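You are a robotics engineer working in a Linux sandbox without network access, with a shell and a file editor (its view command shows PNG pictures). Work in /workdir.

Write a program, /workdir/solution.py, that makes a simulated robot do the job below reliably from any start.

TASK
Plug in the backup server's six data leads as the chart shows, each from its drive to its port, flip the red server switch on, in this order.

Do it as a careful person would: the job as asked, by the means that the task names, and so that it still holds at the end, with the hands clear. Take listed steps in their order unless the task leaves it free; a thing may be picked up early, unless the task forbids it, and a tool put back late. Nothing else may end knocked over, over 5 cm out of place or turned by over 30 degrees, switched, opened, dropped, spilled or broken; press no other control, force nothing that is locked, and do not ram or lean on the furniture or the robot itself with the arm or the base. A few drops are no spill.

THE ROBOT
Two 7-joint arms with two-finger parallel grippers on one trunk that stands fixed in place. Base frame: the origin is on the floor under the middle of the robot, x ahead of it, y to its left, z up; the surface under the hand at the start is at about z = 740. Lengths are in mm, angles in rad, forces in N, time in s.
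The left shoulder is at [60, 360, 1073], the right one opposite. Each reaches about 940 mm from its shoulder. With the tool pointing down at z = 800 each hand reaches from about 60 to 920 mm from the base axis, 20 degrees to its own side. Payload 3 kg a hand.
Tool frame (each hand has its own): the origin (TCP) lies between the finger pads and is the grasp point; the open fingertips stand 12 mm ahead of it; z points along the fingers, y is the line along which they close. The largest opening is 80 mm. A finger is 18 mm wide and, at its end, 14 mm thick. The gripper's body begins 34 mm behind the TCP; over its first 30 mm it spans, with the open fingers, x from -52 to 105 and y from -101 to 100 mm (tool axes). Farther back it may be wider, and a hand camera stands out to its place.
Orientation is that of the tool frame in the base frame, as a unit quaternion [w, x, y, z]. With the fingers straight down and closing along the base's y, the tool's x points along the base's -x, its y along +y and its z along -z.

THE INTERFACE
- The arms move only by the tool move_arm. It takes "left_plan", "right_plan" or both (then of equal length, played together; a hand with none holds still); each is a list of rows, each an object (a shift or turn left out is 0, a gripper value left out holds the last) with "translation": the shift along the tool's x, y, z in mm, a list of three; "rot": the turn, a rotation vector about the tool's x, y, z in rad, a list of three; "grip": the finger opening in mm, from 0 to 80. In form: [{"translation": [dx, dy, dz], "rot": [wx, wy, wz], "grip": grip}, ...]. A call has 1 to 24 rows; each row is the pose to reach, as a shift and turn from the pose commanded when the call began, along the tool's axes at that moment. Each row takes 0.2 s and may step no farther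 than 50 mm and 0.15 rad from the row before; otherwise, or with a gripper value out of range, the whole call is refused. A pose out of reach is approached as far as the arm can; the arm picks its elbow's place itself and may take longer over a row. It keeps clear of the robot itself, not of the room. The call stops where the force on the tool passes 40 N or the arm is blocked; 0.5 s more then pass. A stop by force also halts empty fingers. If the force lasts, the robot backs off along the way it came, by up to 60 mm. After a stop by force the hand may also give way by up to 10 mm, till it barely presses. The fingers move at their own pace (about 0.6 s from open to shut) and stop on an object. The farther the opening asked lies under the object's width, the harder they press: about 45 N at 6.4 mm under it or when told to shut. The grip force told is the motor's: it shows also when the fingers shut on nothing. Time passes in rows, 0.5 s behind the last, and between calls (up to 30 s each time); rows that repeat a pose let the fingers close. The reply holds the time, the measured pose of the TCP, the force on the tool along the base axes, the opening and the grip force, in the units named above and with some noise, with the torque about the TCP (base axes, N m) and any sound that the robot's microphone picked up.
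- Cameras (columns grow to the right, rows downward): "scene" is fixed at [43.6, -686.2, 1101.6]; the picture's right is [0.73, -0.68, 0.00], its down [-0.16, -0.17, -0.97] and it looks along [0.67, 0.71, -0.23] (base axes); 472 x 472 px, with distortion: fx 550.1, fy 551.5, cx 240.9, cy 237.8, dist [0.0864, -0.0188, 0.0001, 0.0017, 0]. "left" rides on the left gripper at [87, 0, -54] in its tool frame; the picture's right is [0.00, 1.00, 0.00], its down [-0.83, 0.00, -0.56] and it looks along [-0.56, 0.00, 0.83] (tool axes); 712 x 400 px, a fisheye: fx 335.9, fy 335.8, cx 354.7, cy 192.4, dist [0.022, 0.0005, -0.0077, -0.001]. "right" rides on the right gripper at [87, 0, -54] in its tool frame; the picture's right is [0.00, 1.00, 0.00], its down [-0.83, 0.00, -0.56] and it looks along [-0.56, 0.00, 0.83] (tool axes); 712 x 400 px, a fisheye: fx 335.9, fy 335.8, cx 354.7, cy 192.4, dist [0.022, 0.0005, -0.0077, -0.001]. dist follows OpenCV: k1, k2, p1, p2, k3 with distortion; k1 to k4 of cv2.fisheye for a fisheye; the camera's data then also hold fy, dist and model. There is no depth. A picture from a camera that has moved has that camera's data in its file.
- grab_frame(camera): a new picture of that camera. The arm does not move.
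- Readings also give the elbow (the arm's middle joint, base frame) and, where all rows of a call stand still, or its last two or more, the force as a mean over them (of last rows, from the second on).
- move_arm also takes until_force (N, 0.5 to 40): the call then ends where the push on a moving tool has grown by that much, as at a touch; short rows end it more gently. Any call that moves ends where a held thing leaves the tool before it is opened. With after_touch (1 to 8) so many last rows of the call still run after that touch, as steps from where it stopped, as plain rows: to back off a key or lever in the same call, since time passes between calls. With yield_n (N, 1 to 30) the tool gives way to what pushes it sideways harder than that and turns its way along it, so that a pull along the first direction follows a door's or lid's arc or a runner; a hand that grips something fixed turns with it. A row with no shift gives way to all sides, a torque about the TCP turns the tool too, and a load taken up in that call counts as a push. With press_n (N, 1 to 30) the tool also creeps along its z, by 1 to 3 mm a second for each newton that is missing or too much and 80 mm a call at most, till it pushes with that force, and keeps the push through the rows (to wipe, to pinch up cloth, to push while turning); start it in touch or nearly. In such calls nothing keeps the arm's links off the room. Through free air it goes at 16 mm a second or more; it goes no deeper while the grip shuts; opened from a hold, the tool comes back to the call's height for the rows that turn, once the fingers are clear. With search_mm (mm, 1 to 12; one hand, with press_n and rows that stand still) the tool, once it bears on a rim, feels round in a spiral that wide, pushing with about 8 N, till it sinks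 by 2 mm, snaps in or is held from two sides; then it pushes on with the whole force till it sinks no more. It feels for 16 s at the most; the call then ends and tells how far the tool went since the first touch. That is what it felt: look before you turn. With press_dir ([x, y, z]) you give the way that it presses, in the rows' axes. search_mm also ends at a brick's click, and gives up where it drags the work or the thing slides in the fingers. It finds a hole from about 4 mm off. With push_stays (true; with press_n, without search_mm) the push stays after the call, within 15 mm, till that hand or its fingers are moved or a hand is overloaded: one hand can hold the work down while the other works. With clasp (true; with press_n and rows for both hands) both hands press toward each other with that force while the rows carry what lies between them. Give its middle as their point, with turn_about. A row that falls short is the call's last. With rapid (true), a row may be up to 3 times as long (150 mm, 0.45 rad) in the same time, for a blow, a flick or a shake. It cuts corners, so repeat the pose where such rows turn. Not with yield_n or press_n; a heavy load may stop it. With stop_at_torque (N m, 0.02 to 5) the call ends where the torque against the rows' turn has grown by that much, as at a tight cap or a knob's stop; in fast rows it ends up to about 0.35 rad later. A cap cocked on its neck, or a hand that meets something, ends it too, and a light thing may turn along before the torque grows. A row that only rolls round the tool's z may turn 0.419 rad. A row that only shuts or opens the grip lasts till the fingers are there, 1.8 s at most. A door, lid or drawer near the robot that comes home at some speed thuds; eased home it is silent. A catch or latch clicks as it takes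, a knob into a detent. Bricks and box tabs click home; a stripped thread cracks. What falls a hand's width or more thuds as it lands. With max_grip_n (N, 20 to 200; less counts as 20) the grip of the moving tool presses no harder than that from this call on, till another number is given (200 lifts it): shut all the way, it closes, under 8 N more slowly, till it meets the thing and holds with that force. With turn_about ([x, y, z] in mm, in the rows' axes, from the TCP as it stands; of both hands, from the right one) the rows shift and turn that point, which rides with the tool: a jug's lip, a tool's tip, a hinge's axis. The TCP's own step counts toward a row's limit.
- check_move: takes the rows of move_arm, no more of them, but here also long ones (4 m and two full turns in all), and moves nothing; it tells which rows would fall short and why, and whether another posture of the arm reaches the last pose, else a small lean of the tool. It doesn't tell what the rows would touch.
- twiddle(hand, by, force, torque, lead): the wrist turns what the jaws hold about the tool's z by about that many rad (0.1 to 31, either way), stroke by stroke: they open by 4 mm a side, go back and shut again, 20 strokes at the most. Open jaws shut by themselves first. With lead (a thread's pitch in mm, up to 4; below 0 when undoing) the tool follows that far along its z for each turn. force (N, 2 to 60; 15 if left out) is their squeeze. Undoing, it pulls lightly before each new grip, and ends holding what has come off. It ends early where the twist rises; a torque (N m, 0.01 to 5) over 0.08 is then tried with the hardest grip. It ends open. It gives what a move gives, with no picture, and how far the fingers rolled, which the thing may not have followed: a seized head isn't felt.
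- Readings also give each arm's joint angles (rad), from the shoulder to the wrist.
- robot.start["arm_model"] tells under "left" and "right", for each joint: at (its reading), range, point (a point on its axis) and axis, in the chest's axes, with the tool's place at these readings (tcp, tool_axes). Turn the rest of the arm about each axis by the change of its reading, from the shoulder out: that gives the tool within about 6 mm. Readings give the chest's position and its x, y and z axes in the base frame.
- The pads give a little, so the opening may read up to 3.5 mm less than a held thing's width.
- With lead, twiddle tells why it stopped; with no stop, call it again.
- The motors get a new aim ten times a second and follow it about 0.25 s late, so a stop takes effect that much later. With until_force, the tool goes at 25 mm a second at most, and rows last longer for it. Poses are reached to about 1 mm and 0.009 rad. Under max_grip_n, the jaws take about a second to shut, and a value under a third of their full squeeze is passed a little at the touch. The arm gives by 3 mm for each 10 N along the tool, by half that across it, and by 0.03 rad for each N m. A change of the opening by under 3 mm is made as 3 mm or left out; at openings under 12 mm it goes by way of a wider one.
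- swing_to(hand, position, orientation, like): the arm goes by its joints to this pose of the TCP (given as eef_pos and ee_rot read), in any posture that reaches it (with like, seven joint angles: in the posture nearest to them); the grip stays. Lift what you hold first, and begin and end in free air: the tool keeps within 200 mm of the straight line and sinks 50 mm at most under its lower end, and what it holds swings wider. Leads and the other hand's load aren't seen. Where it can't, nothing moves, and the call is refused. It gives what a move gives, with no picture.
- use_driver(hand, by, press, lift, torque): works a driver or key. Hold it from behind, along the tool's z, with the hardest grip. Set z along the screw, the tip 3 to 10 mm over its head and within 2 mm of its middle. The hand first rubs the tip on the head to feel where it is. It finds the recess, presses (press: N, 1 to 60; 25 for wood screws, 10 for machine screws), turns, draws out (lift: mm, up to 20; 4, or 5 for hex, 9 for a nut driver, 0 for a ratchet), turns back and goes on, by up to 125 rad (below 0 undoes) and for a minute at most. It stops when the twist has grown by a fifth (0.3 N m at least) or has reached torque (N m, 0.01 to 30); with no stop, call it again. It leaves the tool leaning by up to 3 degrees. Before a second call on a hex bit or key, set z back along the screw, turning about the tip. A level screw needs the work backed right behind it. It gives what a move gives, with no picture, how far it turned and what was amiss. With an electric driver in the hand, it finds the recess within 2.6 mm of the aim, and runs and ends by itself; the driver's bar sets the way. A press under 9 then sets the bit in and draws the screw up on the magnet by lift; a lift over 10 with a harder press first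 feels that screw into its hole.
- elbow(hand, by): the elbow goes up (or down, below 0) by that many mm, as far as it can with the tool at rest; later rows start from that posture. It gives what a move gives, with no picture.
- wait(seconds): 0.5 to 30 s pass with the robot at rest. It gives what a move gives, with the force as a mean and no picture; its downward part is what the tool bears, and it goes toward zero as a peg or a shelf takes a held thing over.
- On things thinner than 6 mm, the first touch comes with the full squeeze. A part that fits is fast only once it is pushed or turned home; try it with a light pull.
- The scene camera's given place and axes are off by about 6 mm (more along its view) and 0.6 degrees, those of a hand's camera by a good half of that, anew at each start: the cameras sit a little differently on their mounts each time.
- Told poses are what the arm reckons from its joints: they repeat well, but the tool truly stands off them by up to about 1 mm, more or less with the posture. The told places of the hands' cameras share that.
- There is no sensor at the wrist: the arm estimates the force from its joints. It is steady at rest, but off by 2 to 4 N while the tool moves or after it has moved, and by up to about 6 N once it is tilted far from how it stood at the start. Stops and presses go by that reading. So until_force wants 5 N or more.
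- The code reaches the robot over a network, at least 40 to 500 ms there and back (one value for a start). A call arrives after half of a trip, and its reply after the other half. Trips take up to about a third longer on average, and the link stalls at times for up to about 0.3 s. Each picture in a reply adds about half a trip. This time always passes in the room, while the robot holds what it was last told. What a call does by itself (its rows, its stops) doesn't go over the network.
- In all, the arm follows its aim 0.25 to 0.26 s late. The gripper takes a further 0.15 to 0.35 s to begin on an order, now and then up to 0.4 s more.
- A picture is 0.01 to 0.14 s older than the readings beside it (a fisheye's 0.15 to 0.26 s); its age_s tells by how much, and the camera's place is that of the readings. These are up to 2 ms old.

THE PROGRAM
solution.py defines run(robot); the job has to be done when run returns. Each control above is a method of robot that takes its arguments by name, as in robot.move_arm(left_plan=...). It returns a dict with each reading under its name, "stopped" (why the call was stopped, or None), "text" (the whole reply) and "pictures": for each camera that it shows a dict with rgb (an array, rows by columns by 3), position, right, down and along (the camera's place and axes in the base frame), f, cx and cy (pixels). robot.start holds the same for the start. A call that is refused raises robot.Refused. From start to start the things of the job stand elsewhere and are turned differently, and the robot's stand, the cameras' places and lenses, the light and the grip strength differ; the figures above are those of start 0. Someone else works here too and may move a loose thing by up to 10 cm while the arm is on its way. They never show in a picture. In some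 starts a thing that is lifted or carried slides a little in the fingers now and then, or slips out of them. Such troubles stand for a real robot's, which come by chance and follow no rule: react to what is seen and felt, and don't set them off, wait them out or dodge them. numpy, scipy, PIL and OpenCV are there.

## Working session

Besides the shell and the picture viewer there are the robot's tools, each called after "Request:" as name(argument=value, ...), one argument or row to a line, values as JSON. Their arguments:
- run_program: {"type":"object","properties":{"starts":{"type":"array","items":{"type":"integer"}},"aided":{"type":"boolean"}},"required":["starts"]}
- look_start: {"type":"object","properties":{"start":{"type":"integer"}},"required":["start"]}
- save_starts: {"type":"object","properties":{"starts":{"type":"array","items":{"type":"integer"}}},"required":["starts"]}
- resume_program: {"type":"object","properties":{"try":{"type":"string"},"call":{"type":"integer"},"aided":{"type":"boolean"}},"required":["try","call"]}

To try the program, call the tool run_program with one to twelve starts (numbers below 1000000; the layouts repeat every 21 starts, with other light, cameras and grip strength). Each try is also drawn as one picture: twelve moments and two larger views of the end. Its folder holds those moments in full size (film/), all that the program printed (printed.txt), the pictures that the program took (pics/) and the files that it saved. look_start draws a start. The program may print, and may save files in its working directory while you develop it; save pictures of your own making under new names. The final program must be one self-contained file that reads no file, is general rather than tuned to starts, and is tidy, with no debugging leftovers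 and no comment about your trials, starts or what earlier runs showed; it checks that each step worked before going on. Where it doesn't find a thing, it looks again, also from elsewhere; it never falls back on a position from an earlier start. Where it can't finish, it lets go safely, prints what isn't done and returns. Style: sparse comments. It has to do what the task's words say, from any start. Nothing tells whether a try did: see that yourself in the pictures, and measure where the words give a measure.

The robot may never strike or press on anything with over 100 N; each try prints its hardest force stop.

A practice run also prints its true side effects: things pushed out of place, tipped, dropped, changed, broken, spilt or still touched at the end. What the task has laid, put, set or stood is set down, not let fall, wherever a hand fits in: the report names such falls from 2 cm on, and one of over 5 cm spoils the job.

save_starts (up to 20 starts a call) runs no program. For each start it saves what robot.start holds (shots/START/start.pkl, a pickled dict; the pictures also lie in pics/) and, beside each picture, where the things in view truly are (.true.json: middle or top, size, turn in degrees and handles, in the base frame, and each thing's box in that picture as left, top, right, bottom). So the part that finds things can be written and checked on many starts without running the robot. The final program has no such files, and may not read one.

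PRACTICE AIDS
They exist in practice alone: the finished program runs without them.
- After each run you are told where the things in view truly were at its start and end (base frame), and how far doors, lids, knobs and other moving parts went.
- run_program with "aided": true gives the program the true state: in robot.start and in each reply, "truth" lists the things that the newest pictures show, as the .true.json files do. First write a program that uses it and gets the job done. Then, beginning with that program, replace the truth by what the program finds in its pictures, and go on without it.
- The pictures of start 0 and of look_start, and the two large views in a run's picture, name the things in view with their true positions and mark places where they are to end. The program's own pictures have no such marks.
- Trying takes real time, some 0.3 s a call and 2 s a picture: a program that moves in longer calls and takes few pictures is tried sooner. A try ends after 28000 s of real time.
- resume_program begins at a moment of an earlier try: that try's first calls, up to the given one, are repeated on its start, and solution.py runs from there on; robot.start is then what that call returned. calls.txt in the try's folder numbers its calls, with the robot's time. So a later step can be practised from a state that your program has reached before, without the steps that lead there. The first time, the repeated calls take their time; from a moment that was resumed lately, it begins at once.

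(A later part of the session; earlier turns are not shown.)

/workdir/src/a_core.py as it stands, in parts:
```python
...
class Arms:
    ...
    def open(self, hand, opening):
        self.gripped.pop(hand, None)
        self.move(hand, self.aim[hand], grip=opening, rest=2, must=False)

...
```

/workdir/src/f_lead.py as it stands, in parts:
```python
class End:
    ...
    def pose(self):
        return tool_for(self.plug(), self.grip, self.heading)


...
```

Request:
run_program(
  starts=[1,2,9,10,12,6],
  aided=true,
)

```text
start 1: the program ran to its end; ended at 1788 s after 1199 calls; force stops 1, the hardest at 40 N; side effects: none; picture: runs/026_start1/film.png
truly, at the start (base frame, mm): red data lead middle [530.0, 175.0, 743.0]; red plug middle [429.0, 140.0, 746.0], turned -63.0 degrees; red plug middle [450.0, 97.0, 746.0], turned -63.0 degrees; yellow data lead middle [556.0, -221.0, 743.0]; yellow plug middle [448.0, -236.0, 746.0], turned -70.0 degrees; yellow plug middle [464.0, -281.0, 746.0], turned -70.0 degrees; green data lead middle [609.0, 414.0, 743.0]; green plug middle [535.0, 494.0, 746.0], turned -125.0 degrees; green plug middle [507.0, 455.0, 746.0], turned -125.0 degrees; blue data lead middle [622.0, -302.0, 743.0]; blue plug middle [516.0, -333.0, 746.0], turned -61.0 degrees; blue plug middle [539.0, -375.0, 746.0], turned -61.0 degrees; white data lead middle [576.0, 336.0, 743.0]; white plug middle [473.0, 375.0, 746.0], turned -97.0 degrees; white plug middle [468.0, 327.0, 746.0], turned -97.0 degrees; purple data lead middle [544.0, -151.0, 744.0]
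truly, at the end (base frame, mm): red data lead middle [684.0, 118.0, 841.0]; red plug middle [612.0, 73.0, 792.0], turned -173.0 degrees; red plug middle [744.0, 129.0, 870.0], turned -174.0 degrees; yellow data lead middle [727.0, -4.0, 862.0]; yellow plug middle [749.0, 89.0, 870.0], turned -174.0 degrees; yellow plug middle [622.0, -7.0, 792.0], turned -172.0 degrees; green data lead middle [686.0, 60.0, 840.0]; green plug middle [607.0, 112.0, 792.0], turned -175.0 degrees; green plug middle [753.0, 49.0, 870.0], turned -173.0 degrees; blue data lead middle [693.0, -52.0, 856.0]; blue plug middle [759.0, 9.0, 870.0], turned 7.0 degrees; blue plug middle [631.0, -86.0, 792.0], turned 6.0 degrees; white data lead middle [575.0, 333.0, 743.0]; white plug middle [471.0, 355.0, 746.0], turned -89.0 degrees; white plug middle [468.0, 327.0, 746.0], turned -97.0 degrees; purple data lead middle [707.0, -9.0, 877.0]
616 s: the white plug was not taken
628 s: the white plug was not taken
641 s: the white plug was not taken
659 s: the white plug was not taken
680 s: the white plug was not taken
721 s: the white plug was not taken
770 s: the white plug was not taken
816 s: the white plug was not taken
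1020 s: the white plug was not taken
1064 s: the white plug was not taken
1113 s: the white plug was not taken
1164 s: the white plug was not taken
1211 s: the white plug was not taken
1260 s: the white plug was not taken
1310 s: the white plug was not taken
1358 s: the white plug was not taken
1429 s: the white plug was not taken
1476 s: the white plug was not taken
1524 s: the white plug was not taken
1571 s: the white plug was not taken
1623 s: the white plug was not taken
1675 s: the white plug was not taken
1719 s: the white plug was not taken
1763 s: the white plug was not taken
Not done: these leads are not plugged in: white. The switch was left off.

start 2: the program ran to its end; ended at 2055 s after 1358 calls; force stops 1, the hardest at 45 N; side effects: pressed on box with the arm or base; picture: runs/026_start2/film.png
truly, at the start (base frame, mm): red data lead middle [596.0, 181.0, 745.0]; red plug middle [487.0, 166.0, 746.0], turned -68.0 degrees; red plug middle [505.0, 121.0, 746.0], turned -69.0 degrees; yellow data lead middle [599.0, -449.0, 743.0]; yellow plug middle [506.0, -392.0, 746.0], turned -109.0 degrees; yellow plug middle [490.0, -437.0, 746.0], turned -109.0 degrees; green data lead middle [748.0, 328.0, 743.0]; green plug middle [640.0, 344.0, 746.0], turned -86.0 degrees; green plug middle [643.0, 296.0, 746.0], turned -86.0 degrees; blue data lead middle [657.0, -529.0, 743.0]; blue plug middle [550.0, -507.0, 746.0], turned -89.0 degrees; blue plug middle [550.0, -555.0, 746.0], turned -89.0 degrees; white data lead middle [628.0, 209.0, 743.0]; white plug middle [544.0, 279.0, 746.0], turned -116.0 degrees; white plug middle [522.0, 236.0, 746.0], turned -114.0 degrees; purple data lead middle [642.0, -323.0,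 743.0]
truly, at the end (base frame, mm): red data lead middle [674.0, 50.0, 872.0]; red plug middle [618.0, -14.0, 792.0], turned 2.0 degrees; red plug middle [756.0, 27.0, 870.0], turned 179.0 degrees; yellow data lead middle [721.0, -104.0, 866.0]; yellow plug middle [757.0, -13.0, 870.0], turned 179.0 degrees; yellow plug middle [619.0, -94.0, 792.0], turned -179.0 degrees; green data lead middle [690.0, -35.0, 840.0]; green plug middle [618.0, 26.0, 792.0], turned 178.0 degrees; green plug middle [756.0, -53.0, 870.0], turned 179.0 degrees; blue data lead middle [657.0, -529.0, 743.0]; blue plug middle [550.0, -507.0, 746.0], turned -89.0 degrees; blue plug middle [550.0, -555.0, 746.0], turned -89.0 degrees; white data lead middle [696.0, -95.0, 839.0]; white plug middle [757.0, -133.0, 870.0], turned 1.0 degrees; white plug middle [619.0, -54.0, 792.0], turned 0.0 degrees; purple data lead middle [696.0, -104.0, 903.0]
124 s: a move ended early: stopped in row 5 (left hand): the arm was blocked (forearm on something outside); the commanded pose is now the measured one
343 s: the yellow plug did not go in
494 s: the yellow plug did not go in
785 s: the blue plug was not taken
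830 s: the blue plug was not taken
873 s: the blue plug was not taken
916 s: the blue plug was not taken
963 s: the blue plug was not taken
1002 s: no blue plug was found within reach
1041 s: no blue plug was found within reach
1079 s: no blue plug was found within reach
1437 s: no blue plug was found within reach
1475 s: no blue plug was found within reach
1513 s: no blue plug was found within reach
1551 s: no blue plug was found within reach
1588 s: no blue plug was found within reach
1628 s: no blue plug was found within reach
1664 s: no blue plug was found within reach
1702 s: no blue plug was found within reach
1761 s: no blue plug was found within reach
1798 s: no blue plug was found within reach
1837 s: no blue plug was found within reach
1875 s: no blue plug was found within reach
1914 s: no blue plug was found within reach
1953 s: no blue plug was found within reach
1993 s: no blue plug was found within reach
2031 s: no blue plug was found within reach
Not done: these leads are not plugged in: blue. The switch was left off.

start 9: the program ran to its end; ended at 2736 s after 1531 calls; force stops 4, the hardest at 53 N; side effects: none; picture: runs/026_start9/film.png
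truly, at the start (base frame, mm): red data lead middle [595.0, 103.0, 743.0]; red plug middle [488.0, 120.0, 746.0], turned -89.0 degrees; red plug middle [489.0, 72.0, 746.0], turned -89.0 degrees; yellow data lead middle [572.0, -307.0, 743.0]; yellow plug middle [483.0, -261.0, 746.0], turned -59.0 degrees; yellow plug middle [508.0, -302.0, 746.0], turned -59.0 degrees; green data lead middle [723.0, 321.0, 743.0]; green plug middle [625.0, 369.0, 746.0], turned -104.0 degrees; green plug middle [614.0, 322.0, 746.0], turned -104.0 degrees; blue data lead middle [724.0, -519.0, 743.0]; blue plug middle [624.0, -476.0, 746.0], turned -101.0 degrees; blue plug middle [615.0, -523.0, 746.0], turned -101.0 degrees; white data lead middle [635.0, 247.0, 743.0]; white plug middle [526.0, 234.0, 746.0], turned -71.0 degrees; white plug middle [542.0, 189.0, 746.0], turned -71.0 degrees; purple data lead middle [742.0, -316.0, 743.0]
truly, at the end (base frame, mm): red data lead middle [429.0, -238.0, 747.0]; red plug middle [511.0, -294.0, 751.0], turned 150.0 degrees; red plug middle [510.0, -125.0, 749.0], turned 94.0 degrees; yellow data lead middle [560.0, -81.0, 764.0]; yellow plug middle [532.0, 61.0, 750.0], turned -115.0 degrees; yellow plug middle [512.0, -192.0, 746.0], turned 45.0 degrees; green data lead middle [436.0, -358.0, 744.0]; green plug middle [522.0, -315.0, 746.0], turned -24.0 degrees; green plug middle [500.0, -445.0, 746.0], turned -165.0 degrees; blue data lead middle [719.0, -134.0, 841.0]; blue plug middle [787.0, -131.0, 870.0], turned -12.0 degrees; blue plug middle [635.0, -178.0, 792.0], turned -11.0 degrees; white data lead middle [752.0, -68.0, 888.0]; white plug middle [663.0, -61.0, 792.0], turned -15.0 degrees; white plug middle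 [778.0, -170.0, 870.0], turned -12.0 degrees; purple data lead middle [729.0, -126.0, 900.0]
arly: out of reach
593 s: a move ended early: out of reach
602 s: a move ended early: out of reach
610 s: a move ended early: out of reach
1210 s: the purple plug did not go in
1319 s: the purple plug did not go in
1559 s: a move ended early: out of reach
1567 s: a move ended early: out of reach
1576 s: a move ended early: out of reach
1584 s: a move ended early: out of reach
1592 s: a move ended early: out of reach
1600 s: a move ended early: out of reach
1608 s: a move ended early: out of reach
1617 s: a move ended early: out of reach
1742 s: a move ended early: stopped in row 5 (left hand): the arm was blocked (forearm on something outside); the commanded pose is now the measured one
1779 s: a move ended early: out of reach
1787 s: a move ended early: out of reach
1795 s: a move ended early: out of reach
1804 s: a move ended early: out of reach
1812 s: a move ended early: out of reach
1820 s: a move ended early: out of reach
1828 s: a move ended early: out of reach
1945 s: a move ended early: out of reach
1953 s: a move ended early: out of reach
1961 s: a move ended early: out of reach
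1969 s: a move ended early: out of reach
1978 s: a move ended early: out of reach
1986 s: a move ended early: out of reach
1990 s: the plug slipped out of the right hand
2039 s: a move ended early: out of reach
2198 s: a move ended early: out of reach
2207 s: a move ended early: out of reach
2215 s: a move ended early: out of reach
2223 s: a move ended early: out of reach
2232 s: a move ended early: out of reach
2240 s: a move ended early: out of reach
2248 s: a move ended early: out of reach
2256 s: a move ended early: out of reach
2414 s: a move ended early: stopped in row 5 (left hand): the arm was blocked (forearm on something outside); the commanded pose is now the measured one
2452 s: a move ended early: out of reach
2460 s: a move ended early: out of reach
2469 s: a move ended early: out of reach
2477 s: a move ended early: out of reach
2485 s: a move ended early: out of reach
2494 s: a move ended early: out of reach
2502 s: a move ended early: out of reach
2632 s: a move ended early: out of reach
2640 s: a move ended early: out of reach
2648 s: a move ended early: out of reach
2656 s: a move ended early: out of reach
2665 s: a move ended early: out of reach
2673 s: a move ended early: out of reach
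2681 s: a move ended early: out of reach
2689 s: a move ended early: out of reach
Not done: these leads are not plugged in: green, yellow, red. The switch was left off.

start 10: the program ran to its end; ended at 7445 s after 5404 calls; force stops 10, the hardest at 48 N; side effects: none; picture: runs/026_start10/film.png
truly, at the start (base frame, mm): red data lead middle [553.0, 37.0, 743.0]; red plug middle [463.0, 99.0, 746.0], turned -110.0 degrees; red plug middle [445.0, 55.0, 746.0], turned -113.0 degrees; yellow data lead middle [542.0, -405.0, 743.0]; yellow plug middle [433.0, -392.0, 746.0], turned -84.0 degrees; yellow plug middle [438.0, -440.0, 746.0], turned -84.0 degrees; green data lead middle [558.0, 262.0, 743.0]; green plug middle [469.0, 326.0, 746.0], turned -113.0 degrees; green plug middle [450.0, 281.0, 746.0], turned -113.0 degrees; blue data lead middle [591.0, -560.0, 743.0]; blue plug middle [490.0, -518.0, 746.0], turned -100.0 degrees; blue plug middle [482.0, -565.0, 746.0], turned -100.0 degrees; white data lead middle [563.0, 152.0, 743.0]; white plug middle [478.0, 220.0, 746.0], turned -116.0 degrees; white plug middle [457.0, 177.0, 746.0], turned -116.0 degrees; purple data lead middle [556.0, -328.0, 743.0]
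truly, at the end (base frame, mm): red data lead middle [599.0, -409.0, 754.0]; red plug middle [546.0, -511.0, 749.0], turned -161.0 degrees; red plug middle [509.0, -399.0, 753.0], turned 121.0 degrees; yellow data lead middle [706.0, -118.0, 885.0]; yellow plug middle [743.0, -20.0, 870.0], turned -173.0 degrees; yellow plug middle [618.0, -117.0, 792.0], turned -172.0 degrees; green data lead middle [653.0, -69.0, 905.0]; green plug middle [748.0, -59.0, 870.0], turned -174.0 degrees; green plug middle [600.0, 1.0, 792.0], turned -174.0 degrees; blue data lead middle [591.0, -560.0, 743.0]; blue plug middle [490.0, -518.0, 746.0], turned -101.0 degrees; blue plug middle [482.0, -565.0, 746.0], turned -100.0 degrees; white data lead middle [446.0, -78.0, 747.0]; white plug middle [488.0, -210.0, 751.0], turned 16.0 degrees; white plug middle [506.0, 34.0, 746.0], turned -160.0 degrees; purple data lead middle [442.0, -86.0, 753.0]
not taken
6206 s: the red plug was not taken
6250 s: the red plug was not taken
6294 s: the red plug was not taken
6335 s: no blue plug was found within reach
6370 s: no blue plug was found within reach
6408 s: no blue plug was found within reach
6445 s: no blue plug was found within reach
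6481 s: no blue plug was found within reach
6519 s: no blue plug was found within reach
6556 s: no blue plug was found within reach
6591 s: no blue plug was found within reach
6607 s: a move ended early: stopped in row 2 (left hand): the force on the tool passed its limit at 40 N (the readings are from after the stop); the commanded pose is now the measured one
6625 s: a move ended early: stopped in row 2 (left hand): the force on the tool passed its limit at 40 N (the readings are from after the stop); the commanded pose is now the measured one
6644 s: a move ended early: stopped in row 2 (left hand): the force on the tool passed its limit at 44 N (the readings are from after the stop); the commanded pose is now the measured one
6660 s: a move ended early: stopped in row 2 (left hand): the force on the tool passed its limit at 40 N (the readings are from after the stop); the commanded pose is now the measured one
6676 s: a move ended early: stopped in row 2 (left hand): the force on the tool passed its limit at 40 N (the readings are from after the stop); the commanded pose is now the measured one
6694 s: a move ended early: stopped in row 2 (left hand): the force on the tool passed its limit at 48 N (the readings are from after the stop); the commanded pose is now the measured one
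6712 s: a move ended early: stopped in row 2 (left hand): the force on the tool passed its limit at 40 N (the readings are from after the stop); the commanded pose is now the measured one
6730 s: a move ended early: stopped in row 2 (left hand): the force on the tool passed its limit at 40 N (the readings are from after the stop); the commanded pose is now the measured one
6913 s: the purple plug did not go in
7059 s: the purple plug did not go in
7161 s: the purple plug did not go in
7167 s: the plug slipped out of the left hand
7171 s: the plug slipped out of the right hand
7218 s: the purple plug was not taken
7240 s: a move ended early: stopped in row 4 (left hand): the arm was blocked (forearm on something outside); the commanded pose is now the measured one
7399 s: the purple plug did not go in
Not done: these leads are not plugged in: red, blue, white, purple. The switch was left off.

start 12: the program ran to its end; ended at 2887 s after 1682 calls; force stops 57, the hardest at 58 N; side effects: none; picture: runs/026_start12/film.png
truly, at the start (base frame, mm): red data lead middle [678.0, 156.0, 743.0]; red plug middle [594.0, 225.0, 746.0], turned -117.0 degrees; red plug middle [572.0, 183.0, 746.0], turned -117.0 degrees; yellow data lead middle [577.0, -340.0, 743.0]; yellow plug middle [464.0, -339.0, 746.0], turned -57.0 degrees; yellow plug middle [490.0, -379.0, 746.0], turned -57.0 degrees; green data lead middle [516.0, 353.0, 743.0]; green plug middle [431.0, 421.0, 746.0], turned -112.0 degrees; green plug middle [409.0, 378.0, 746.0], turned -116.0 degrees; blue data lead middle [508.0, -429.0, 743.0]; blue plug middle [398.0, -438.0, 746.0], turned -73.0 degrees; blue plug middle [413.0, -484.0, 746.0], turned -73.0 degrees; white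 data lead middle [563.0, 332.0, 744.0]; white plug middle [455.0, 317.0, 746.0], turned -69.0 degrees; white plug middle [471.0, 271.0, 746.0], turned -71.0 degrees; purple data lead middle [681.0, -300.0, 743.0]
truly, at the end (base frame, mm): red data lead middle [709.0, -91.0, 869.0]; red plug middle [618.0, -56.0, 792.0], turned 168.0 degrees; red plug middle [760.0, -39.0, 870.0], turned -12.0 degrees; yellow data lead middle [710.0, -150.0, 890.0]; yellow plug middle [606.0, -135.0, 792.0], turned -10.0 degrees; yellow plug middle [753.0, -79.0, 870.0], turned -11.0 degrees; green data lead middle [691.0, -93.0, 844.0]; green plug middle [624.0, -16.0, 792.0], turned 168.0 degrees; green plug middle [748.0, -118.0, 870.0], turned -11.0 degrees; blue data lead middle [652.0, -25.0, 798.0]; blue plug middle [506.0, -6.0, 757.0], turned -85.0 degrees; blue plug middle [709.0, -152.0, 866.0], turned -1.0 degrees; white data lead middle [375.0, -56.0, 748.0]; white plug middle [431.0, -181.0, 751.0], turned 20.0 degrees; white plug middle [436.0, 66.0, 747.0], turned -175.0 degrees; purple data lead middle [682.0, -304.0, 743.0]
(right hand): the force on the tool passed its limit at 42 N (the readings are from after the stop); the commanded pose is now the measured one
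2594 s: a move ended early: stopped in row 3 (right hand): the force on the tool passed its limit at 40 N (the readings are from after the stop); the commanded pose is now the measured one
2623 s: a move ended early: stopped in row 5 (right hand): the force on the tool passed its limit at 40 N (the readings are from after the stop); the commanded pose is now the measured one
2650 s: a move ended early: stopped in row 5 (right hand): the force on the tool passed its limit at 40 N (the readings are from after the stop); the commanded pose is now the measured one
2679 s: a move ended early: stopped in row 5 (right hand): the force on the tool passed its limit at 41 N (the readings are from after the stop); the commanded pose is now the measured one
2723 s: a move ended early: stopped in row 2 (right hand): the force on the tool passed its limit at 46 N (the readings are from after the stop); the commanded pose is now the measured one
2742 s: a move ended early: stopped in row 2 (right hand): the force on the tool passed its limit at 46 N (the readings are from after the stop); the commanded pose is now the measured one
2763 s: a move ended early: stopped in row 2 (right hand): the force on the tool passed its limit at 49 N (the readings are from after the stop); the commanded pose is now the measured one
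2782 s: a move ended early: stopped in row 2 (right hand): the force on the tool passed its limit at 46 N (the readings are from after the stop); the commanded pose is now the measured one
2802 s: a move ended early: stopped in row 2 (right hand): the force on the tool passed its limit at 47 N (the readings are from after the stop); the commanded pose is now the measured one
2820 s: a move ended early: stopped in row 2 (right hand): the force on the tool passed its limit at 40 N (the readings are from after the stop); the commanded pose is now the measured one
2840 s: a move ended early: stopped in row 2 (right hand): the force on the tool passed its limit at 49 N (the readings are from after the stop); the commanded pose is now the measured one
2858 s: a move ended early: stopped in row 2 (right hand): the force on the tool passed its limit at 51 N (the readings are from after the stop); the commanded pose is now the measured one
Not done: these leads are not plugged in: blue, white, purple. The switch was left off.

start 6: the program ran to its end; ended at 1375 s after 936 calls; force stops 9, the hardest at 49 N; side effects: none; picture: runs/026_start6/film.png
truly, at the start (base frame, mm): red data lead middle [630.0, 116.0, 743.0]; red plug middle [524.0, 141.0, 746.0], turned -91.0 degrees; red plug middle [523.0, 93.0, 746.0], turned -91.0 degrees; yellow data lead middle [589.0, -316.0, 743.0]; yellow plug middle [480.0, -307.0, 746.0], turned -82.0 degrees; yellow plug middle [487.0, -355.0, 746.0], turned -82.0 degrees; green data lead middle [655.0, 270.0, 743.0]; green plug middle [577.0, 347.0, 746.0], turned -122.0 degrees; green plug middle [552.0, 306.0, 746.0], turned -122.0 degrees; blue data lead middle [554.0, -415.0, 743.0]; blue plug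 middle [445.0, -425.0, 746.0], turned -72.0 degrees; blue plug middle [460.0, -471.0, 746.0], turned -72.0 degrees; white data lead middle [587.0, 282.0, 746.0]; white plug middle [475.0, 274.0, 746.0], turned -53.0 degrees; white plug middle [504.0, 236.0, 746.0], turned -53.0 degrees; purple data lead middle [744.0, -313.0, 743.0]
truly, at the end (base frame, mm): red data lead middle [632.0, -78.0, 897.0]; red plug middle [690.0, 3.0, 870.0], turned -174.0 degrees; red plug middle [556.0, -52.0, 792.0], turned -174.0 degrees; yellow data lead middle [672.0, -130.0, 863.0]; yellow plug middle [695.0, -37.0, 870.0], turned -175.0 degrees; yellow plug middle [567.0, -131.0, 792.0], turned -172.0 degrees; green data lead middle [620.0, -100.0, 870.0]; green plug middle [699.0, -77.0, 870.0], turned -176.0 degrees; green plug middle [553.0, -13.0, 792.0], turned -175.0 degrees; blue data lead middle [644.0, -182.0, 863.0]; blue plug middle [703.0, -117.0, 870.0], turned 7.0 degrees; blue plug middle [575.0, -211.0, 792.0], turned 4.0 degrees; white data lead middle [643.0, -82.0, 894.0]; white plug middle [708.0, -156.0, 870.0], turned -172.0 degrees; white plug middle [561.0, -92.0, 792.0], turned 8.0 degrees; purple data lead middle [643.0, -133.0, 903.0]
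313 s: the yellow plug did not go in
493 s: the yellow plug did not go in
915 s: a move ended early: stopped in row 13 (left hand): the force on the tool passed its limit at 49 N (the readings are from after the stop) (hand on the other arm); the commanded pose is now the measured one
918 s: a move ended early: stopped in row 3 (right hand): the force on the tool passed its limit at 45 N (the readings are from after the stop) (hand on the other arm); the commanded pose is now the measured one
922 s: a move ended early: stopped in row 3 (left hand): the force on the tool passed its limit at 40 N (the readings are from after the stop) (hand on the other arm); the commanded pose is now the measured one
925 s: a move ended early: stopped in row 3 (left hand): the force on the tool passed its limit at 40 N (the readings are from after the stop) (hand on the other arm); the commanded pose is now the measured one
941 s: a move ended early: stopped in row 7 (right hand): the force on the tool passed its limit at 40 N (the readings are from after the stop) (hand on the other arm); the commanded pose is now the measured one
1271 s: a move ended early: out of reach
1274 s: a move ended early: stopped in row 4 (left hand): the force on the tool passed its limit at 40 N (the readings are from after the stop) (hand on the other arm); the commanded pose is now the measured one
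1280 s: a move ended early: stopped in row 5 (left hand): the force on the tool passed its limit at 40 N (the readings are from after the stop) (hand on the other arm); the commanded pose is now the measured one
1334 s: a move ended early: stopped in row 7 (left hand): the force on the tool passed its limit at 40 N (the readings are from after the stop) (hand on the other arm); the commanded pose is now the measured one
All six leads are plugged in, and the server is on.
```

```bash
cd /workdir; cat > dev/ctx.sh <<'E'
#!/bin/bash
# ctx.sh run_start pattern before [nth] : log lines before the nth match
n=$(grep -nE "$2" /workdir/runs/$1/log.txt | sed -n "${4:-1}p" | cut -d: -f1)
sed -n "$((n-$3>0?n-$3:1)),$((n+${A:-0}))p" /workdir/runs/$1/log.txt | sed -E 's/stops so far.*//; s/; the commanded pose.*//; s/\(the readings are from after the stop\)//; s/ out of reach, approached as far as the arm can//' | { if [ -z "$Q" ]; then sed -E 's/ el\[[^]]*\] q\[[^]]*\]//'; else cat; fi; } | cut -c1-${W:-230}
E
chmod +x dev/ctx.sh; Q=1 dev/ctx.sh 026_start2 "forearm" 9; echo; Q=1 dev/ctx.sh 026_start9 "forearm" 7;echo; Q=1 dev/ctx.sh 026_start10 "forearm" 5
```

```text
   # TWIST -130
 110.2 gcatch move r p[ 332  -12 1257] hd4 ln0 w12.0 F[ 1 -3  1] el[   7 -358 1395] q[ 0.5 -0.4  0.3  2.   0.1  1.5  0.7] 
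 113.8 gcatch move r p[ 345   36 1247] hd-40 ln0 w12.0 F[-1 -2  1] el[  38 -328 1397] q[ 0.4 -0.3  0.5  1.9  0.1  1.5  1.5] 
 117.6 ghanging move l p[ 478   53 1004] hd-146 ln43 w50.2 F[-1  1 -3] el[ 269  451 1307] q[ 2.4 -0.7 -1.8  2.   0.   1.2 -1.9] 
 119.4 ghanging move l p[ 452   80 1004] hd-123 ln43 w50.2 F[ 2  0 -3] el[ 198  481 1343] q[ 2.  -0.6 -1.5  2.4  0.2  0.9 -1.8] 
 121.2 ghanging move l p[ 416   94 1005] hd-100 ln43 w50.2 F[ 2  0 -2] el[ 138  510 1352] q[ 1.6 -0.6 -1.1  2.7  0.3  0.5 -1.6] 
   # shares [0.92, 0.92, 0.99] d[ 1.6 -1.4 -0.8] yaw2 tilt15/15
   # HANG 30 [-0.  2. -1.] d[ 1.6 -1.4 -0.8] yaw2 tilt15/15
   # TWIST 0
 123.8 gcatch move l p[423  61 931] hd-111 ln60 w50.2 F[ 2  1 -3] el[ 250  539 1269] q[ 2.1 -0.9 -1.7  2.6  0.4  0.5 -2. ] the left forearm leant on something, up to 273 N | hardest press of base, trunk or arm so far: 249 N | 

1730.9 ycatch move r p[ 430   47 1247] hd-125 ln0 w12.0 F[0 0 0] el[ 109 -304 1391] q[ 0.6 -0.   0.2  1.6  0.   1.5 -3.3] 
1734.9 yhanging move l p[ 478   54 1004] hd-146 ln43 w50.1 F[ 1 -1  1] el[ 274  458 1300] q[ 2.4 -0.7 -1.8  2.  -0.   1.2 -1.9] 
1736.8 yhanging move l p[ 452   80 1004] hd-123 ln43 w50.1 F[1 1 2] el[ 205  493 1334] q[ 2.  -0.6 -1.5  2.4  0.2  0.9 -1.8] 
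1738.6 yhanging move l p[ 416   94 1005] hd-100 ln43 w50.1 F[ 1 -1  3] el[ 142  519 1346] q[ 1.6 -0.6 -1.2  2.7  0.3  0.5 -1.5] 
   # shares [0.84, 0.87, 0.97] d[-1.   0.5 -0.1] yaw2 tilt33/33
   # HANG 275 [-4. -2.  0.] d[-1.   0.5 -0.1] yaw2 tilt33/33
   # TWIST 0
1741.7 ycatch move l p[415  67 951] hd-107 ln62 w50.1 F[-1  1  2] el[ 233  543 1281] q[ 2.  -0.8 -1.6  2.6  0.5  0.6 -1.8] the left forearm leant on something, up to 89 N | hardest press of base, trunk or arm so far: 71 N | 

3744.0 rhanging move l p[452  78 996] hd-123 ln43 w50.1 F[-2  0  2] el[ 135  321 1388] q[-1.4 -0.   1.8  2.3  0.8  1.2 -2.3] 
3745.7 rhanging move l p[417  92 996] hd-100 ln42 w50.1 F[0 1 0] el[ 118  459 1379] q[-1.7  0.4  2.2  2.7  0.7  0.6 -1.8] 
   # shares [0.93, 0.79, 0.99] d[-0.  -1.7  1.9] yaw2 tilt34/34
   # HANG 786 [ 4. -3.  0.] d[-0.  -1.7  1.9] yaw2 tilt34/34
   # TWIST 0
3748.3 rcatch move l p[422  44 909] hd-109 ln80 w50.1 F[-2  2  0] el[ 283  517 1253] q[-0.9  0.9  1.2  2.5  0.9  0.7 -2.6] the left forearm leant on something, up to 301 N | hardest press of base, trunk or arm so far: 36 N | 
```

View /workdir/runs/026_start2/film.png

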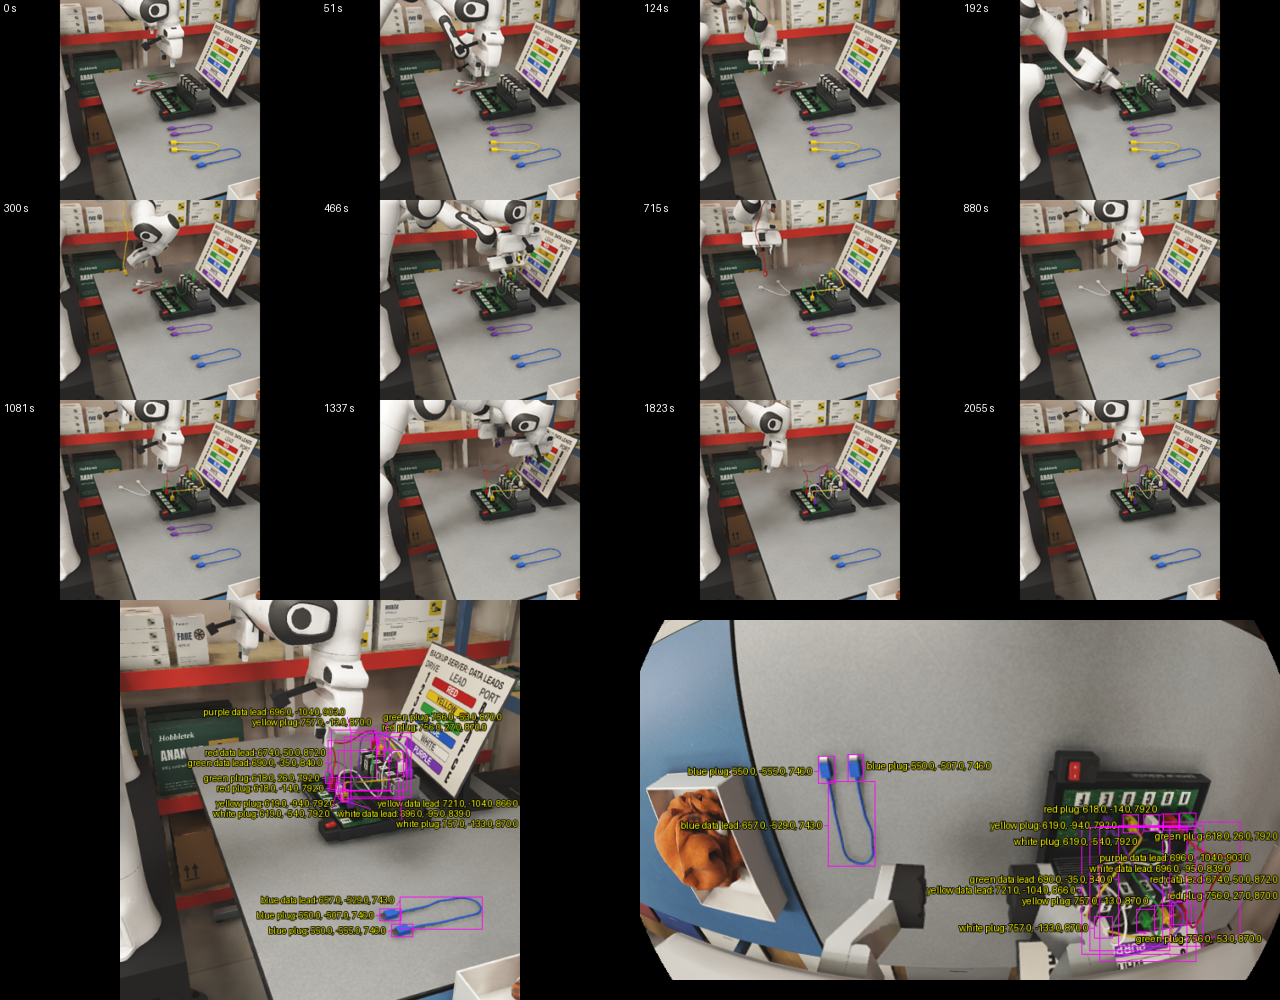

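```bash
cd /workdir && for d in runs/026* runs/024*; do echo $d $(stat -c %y $d/001* | cut -c12-19) $(stat -c %y $d/log.txt | cut -c12-19) $(ls $d/*.pk | wc -l) $(wc -l < $d/calls.txt); done; du -sh runs; cat > dev/elb.py <<'E'
import sys,re,collections,numpy as np
G=collections.defaultdict(list)
for f in sys.argv[1:]:
    for l in open(f):
        m=re.match(r'\s*\S+ (\w+) (\w+) ([lr]) p\[(.*?)\].* el\[(.*?)\]',l)
        if m:
            tag=m[1] if m[1] in('survey',) else m[1][1:]; e=[int(x) for x in m[5].split()]; G[tag,m[3]].append(abs(e[1]))
for t in sorted({k[0] for k in G}): print(f'{t:16s}',*[f"{h}: {np.percentile(G[t,h],[50,90,100]).round().astype(int)}" for h in 'lr' if G[t,h]])
E
python3 dev/elb.py runs/024*/log.txt runs/026*/log.txt; cat dev/kin.py
```

```text
runs/026_start1 02:27:49 03:18:29 345 1199
runs/026_start10 02:28:11 07:21:28 1475 5404
runs/026_start12 02:27:50 04:27:44 389 1682
runs/026_start2 02:27:45 03:29:13 410 1358
runs/026_start6 02:27:50 03:24:23 251 925
runs/026_start9 02:28:17 04:19:30 407 1531
runs/024_start0 22:18:25 23:00:33 230 751
runs/024_start17 22:18:26 22:53:50 191 642
runs/024_start8 22:18:26 23:09:26 215 749
3.2G	runs
catch            l: [340 480 572] r: [326 431 556]
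hanging          l: [332 420 525] r: [331 402 532]
hoist            l: [361 413 511] r: [362 418 524]
insert           l: [276 379 393] r: [299 442 497]
leave            l: [262 360 412] r: [275 360 453]
let_hang         l: [360 438 497] r: [339 430 625]
overview         l: [316 359 360] r: [341 359 560]
pick             l: [357 363 589] r: [358 375 421]
press            l: [172 374 392] r: [280 437 485]
search           l: [358 371 373] r: [358 371 372]
set_down         l: [272 325 359] r: [312 457 479]
survey           l: [256 360 465] r: [284 360 393]
switch_on        r: [336 356 359]
to_drive         l: [344 426 489] r: [336 433 511]
to_port          l: [ 86 187 315] r: [ 74 104 481]
unplug           l: [328 346 350] r: [357 364 504]
withdraw         l: [358 360 587] r: [358 371 513]
import sys; sys.path.insert(0,'/workdir/dev')
from base import *
class Kin:
    def __init__(s,m,chest):
        s.q0=np.array(m['at']); s.rng=np.array(m['range']); s.pt=np.array(m['point'])+chest; s.ax=unit(np.array(m['axis']))
        s.tcp=np.array(m['tcp'])+chest; s.R=np.array(m['tool_axes']).T
    def fk(s,q):
        R=np.eye(3); t=np.zeros(3); P=[];A=[]
        Rs=Rot.from_rotvec(s.ax*(q-s.q0)[:,None]).as_matrix()
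        for i in range(7):
            P.append(R@s.pt[i]+t); A.append(R@s.ax[i]); t=t+R@(s.pt[i]-Rs[i]@s.pt[i]); R=R@Rs[i]
        return R@s.tcp+t,R@s.R,np.array(P),np.array(A)
    def ik(s,p,R,q,n=80):
        q=np.array(q,float)
        for i in range(n):
            p1,R1,P,A=s.fk(q); e=np.r_[p-p1,300*Rot.from_matrix(R@R1.T).as_rotvec()]
            if np.linalg.norm(e)<0.3: break
            J=np.vstack([np.cross(A,p1-P).T,300*A.T]); e2=e*min(1,80/np.linalg.norm(e))
            dq=J.T@np.linalg.solve(J@J.T+200*np.eye(6),e2)
            q=np.clip(q+dq,s.rng[:,0]+.03,s.rng[:,1]-.03)
        return q,np.linalg.norm(e)
    def path(s,q,p,R):
        p0,R0,_,_=s.fk(q); w=Rot.from_matrix(R0.T@R).as_rotvec()
        for f in np.linspace(0.1,1,10): q,e=s.ik(p0+(p-p0)*f,R0@rv(w*f),q,12 if f<1 else 80)
        return q,e
if __name__=='__main__':
    st=pickle.load(open('shots/0/start.pkl','rb'))
    K={h:Kin(st['arm_model'][h],np.array(st['chest position'])) for h in('left','right')}
    th=np.radians(48)
    def lean(side): # hand leans toward horizontal 'side', camera below
        return frame(-np.sin(th)*side+[0,0,-np.cos(th)],side)
    np.set_printoptions(precision=2,suppress=True,linewidth=150)
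    for x,y,yaw in [(638,38,0),(488,62,4),(512,-8,-4),(658,-84,-14),(670,-108,10),(598,-120,-2),(690,60,10),(690,-130,-10)]:
        Rs=Rz(np.radians(yaw)); o=np.array([x,y,0.]); print(x,y,yaw)
        for d,pt in ((1,1),(2,3),(3,0),(4,5),(5,2),(6,4)):
            D,P=('left','right') if d<=3 else ('right','left'); sg=1 if d<=3 else -1
            p=o+Rs@[138,140-40*d,890]; q,e=K[D].path(K[D].q0,p,lean(Rs[:,1]*sg))
            p=o+Rs@[0,100-40*pt,800]; q2,e2=K[P].path(K[P].q0,p,lean(-Rs[:,0]))
            print('  ',d,D,round(e),q,'|',round(e2),q2)
```

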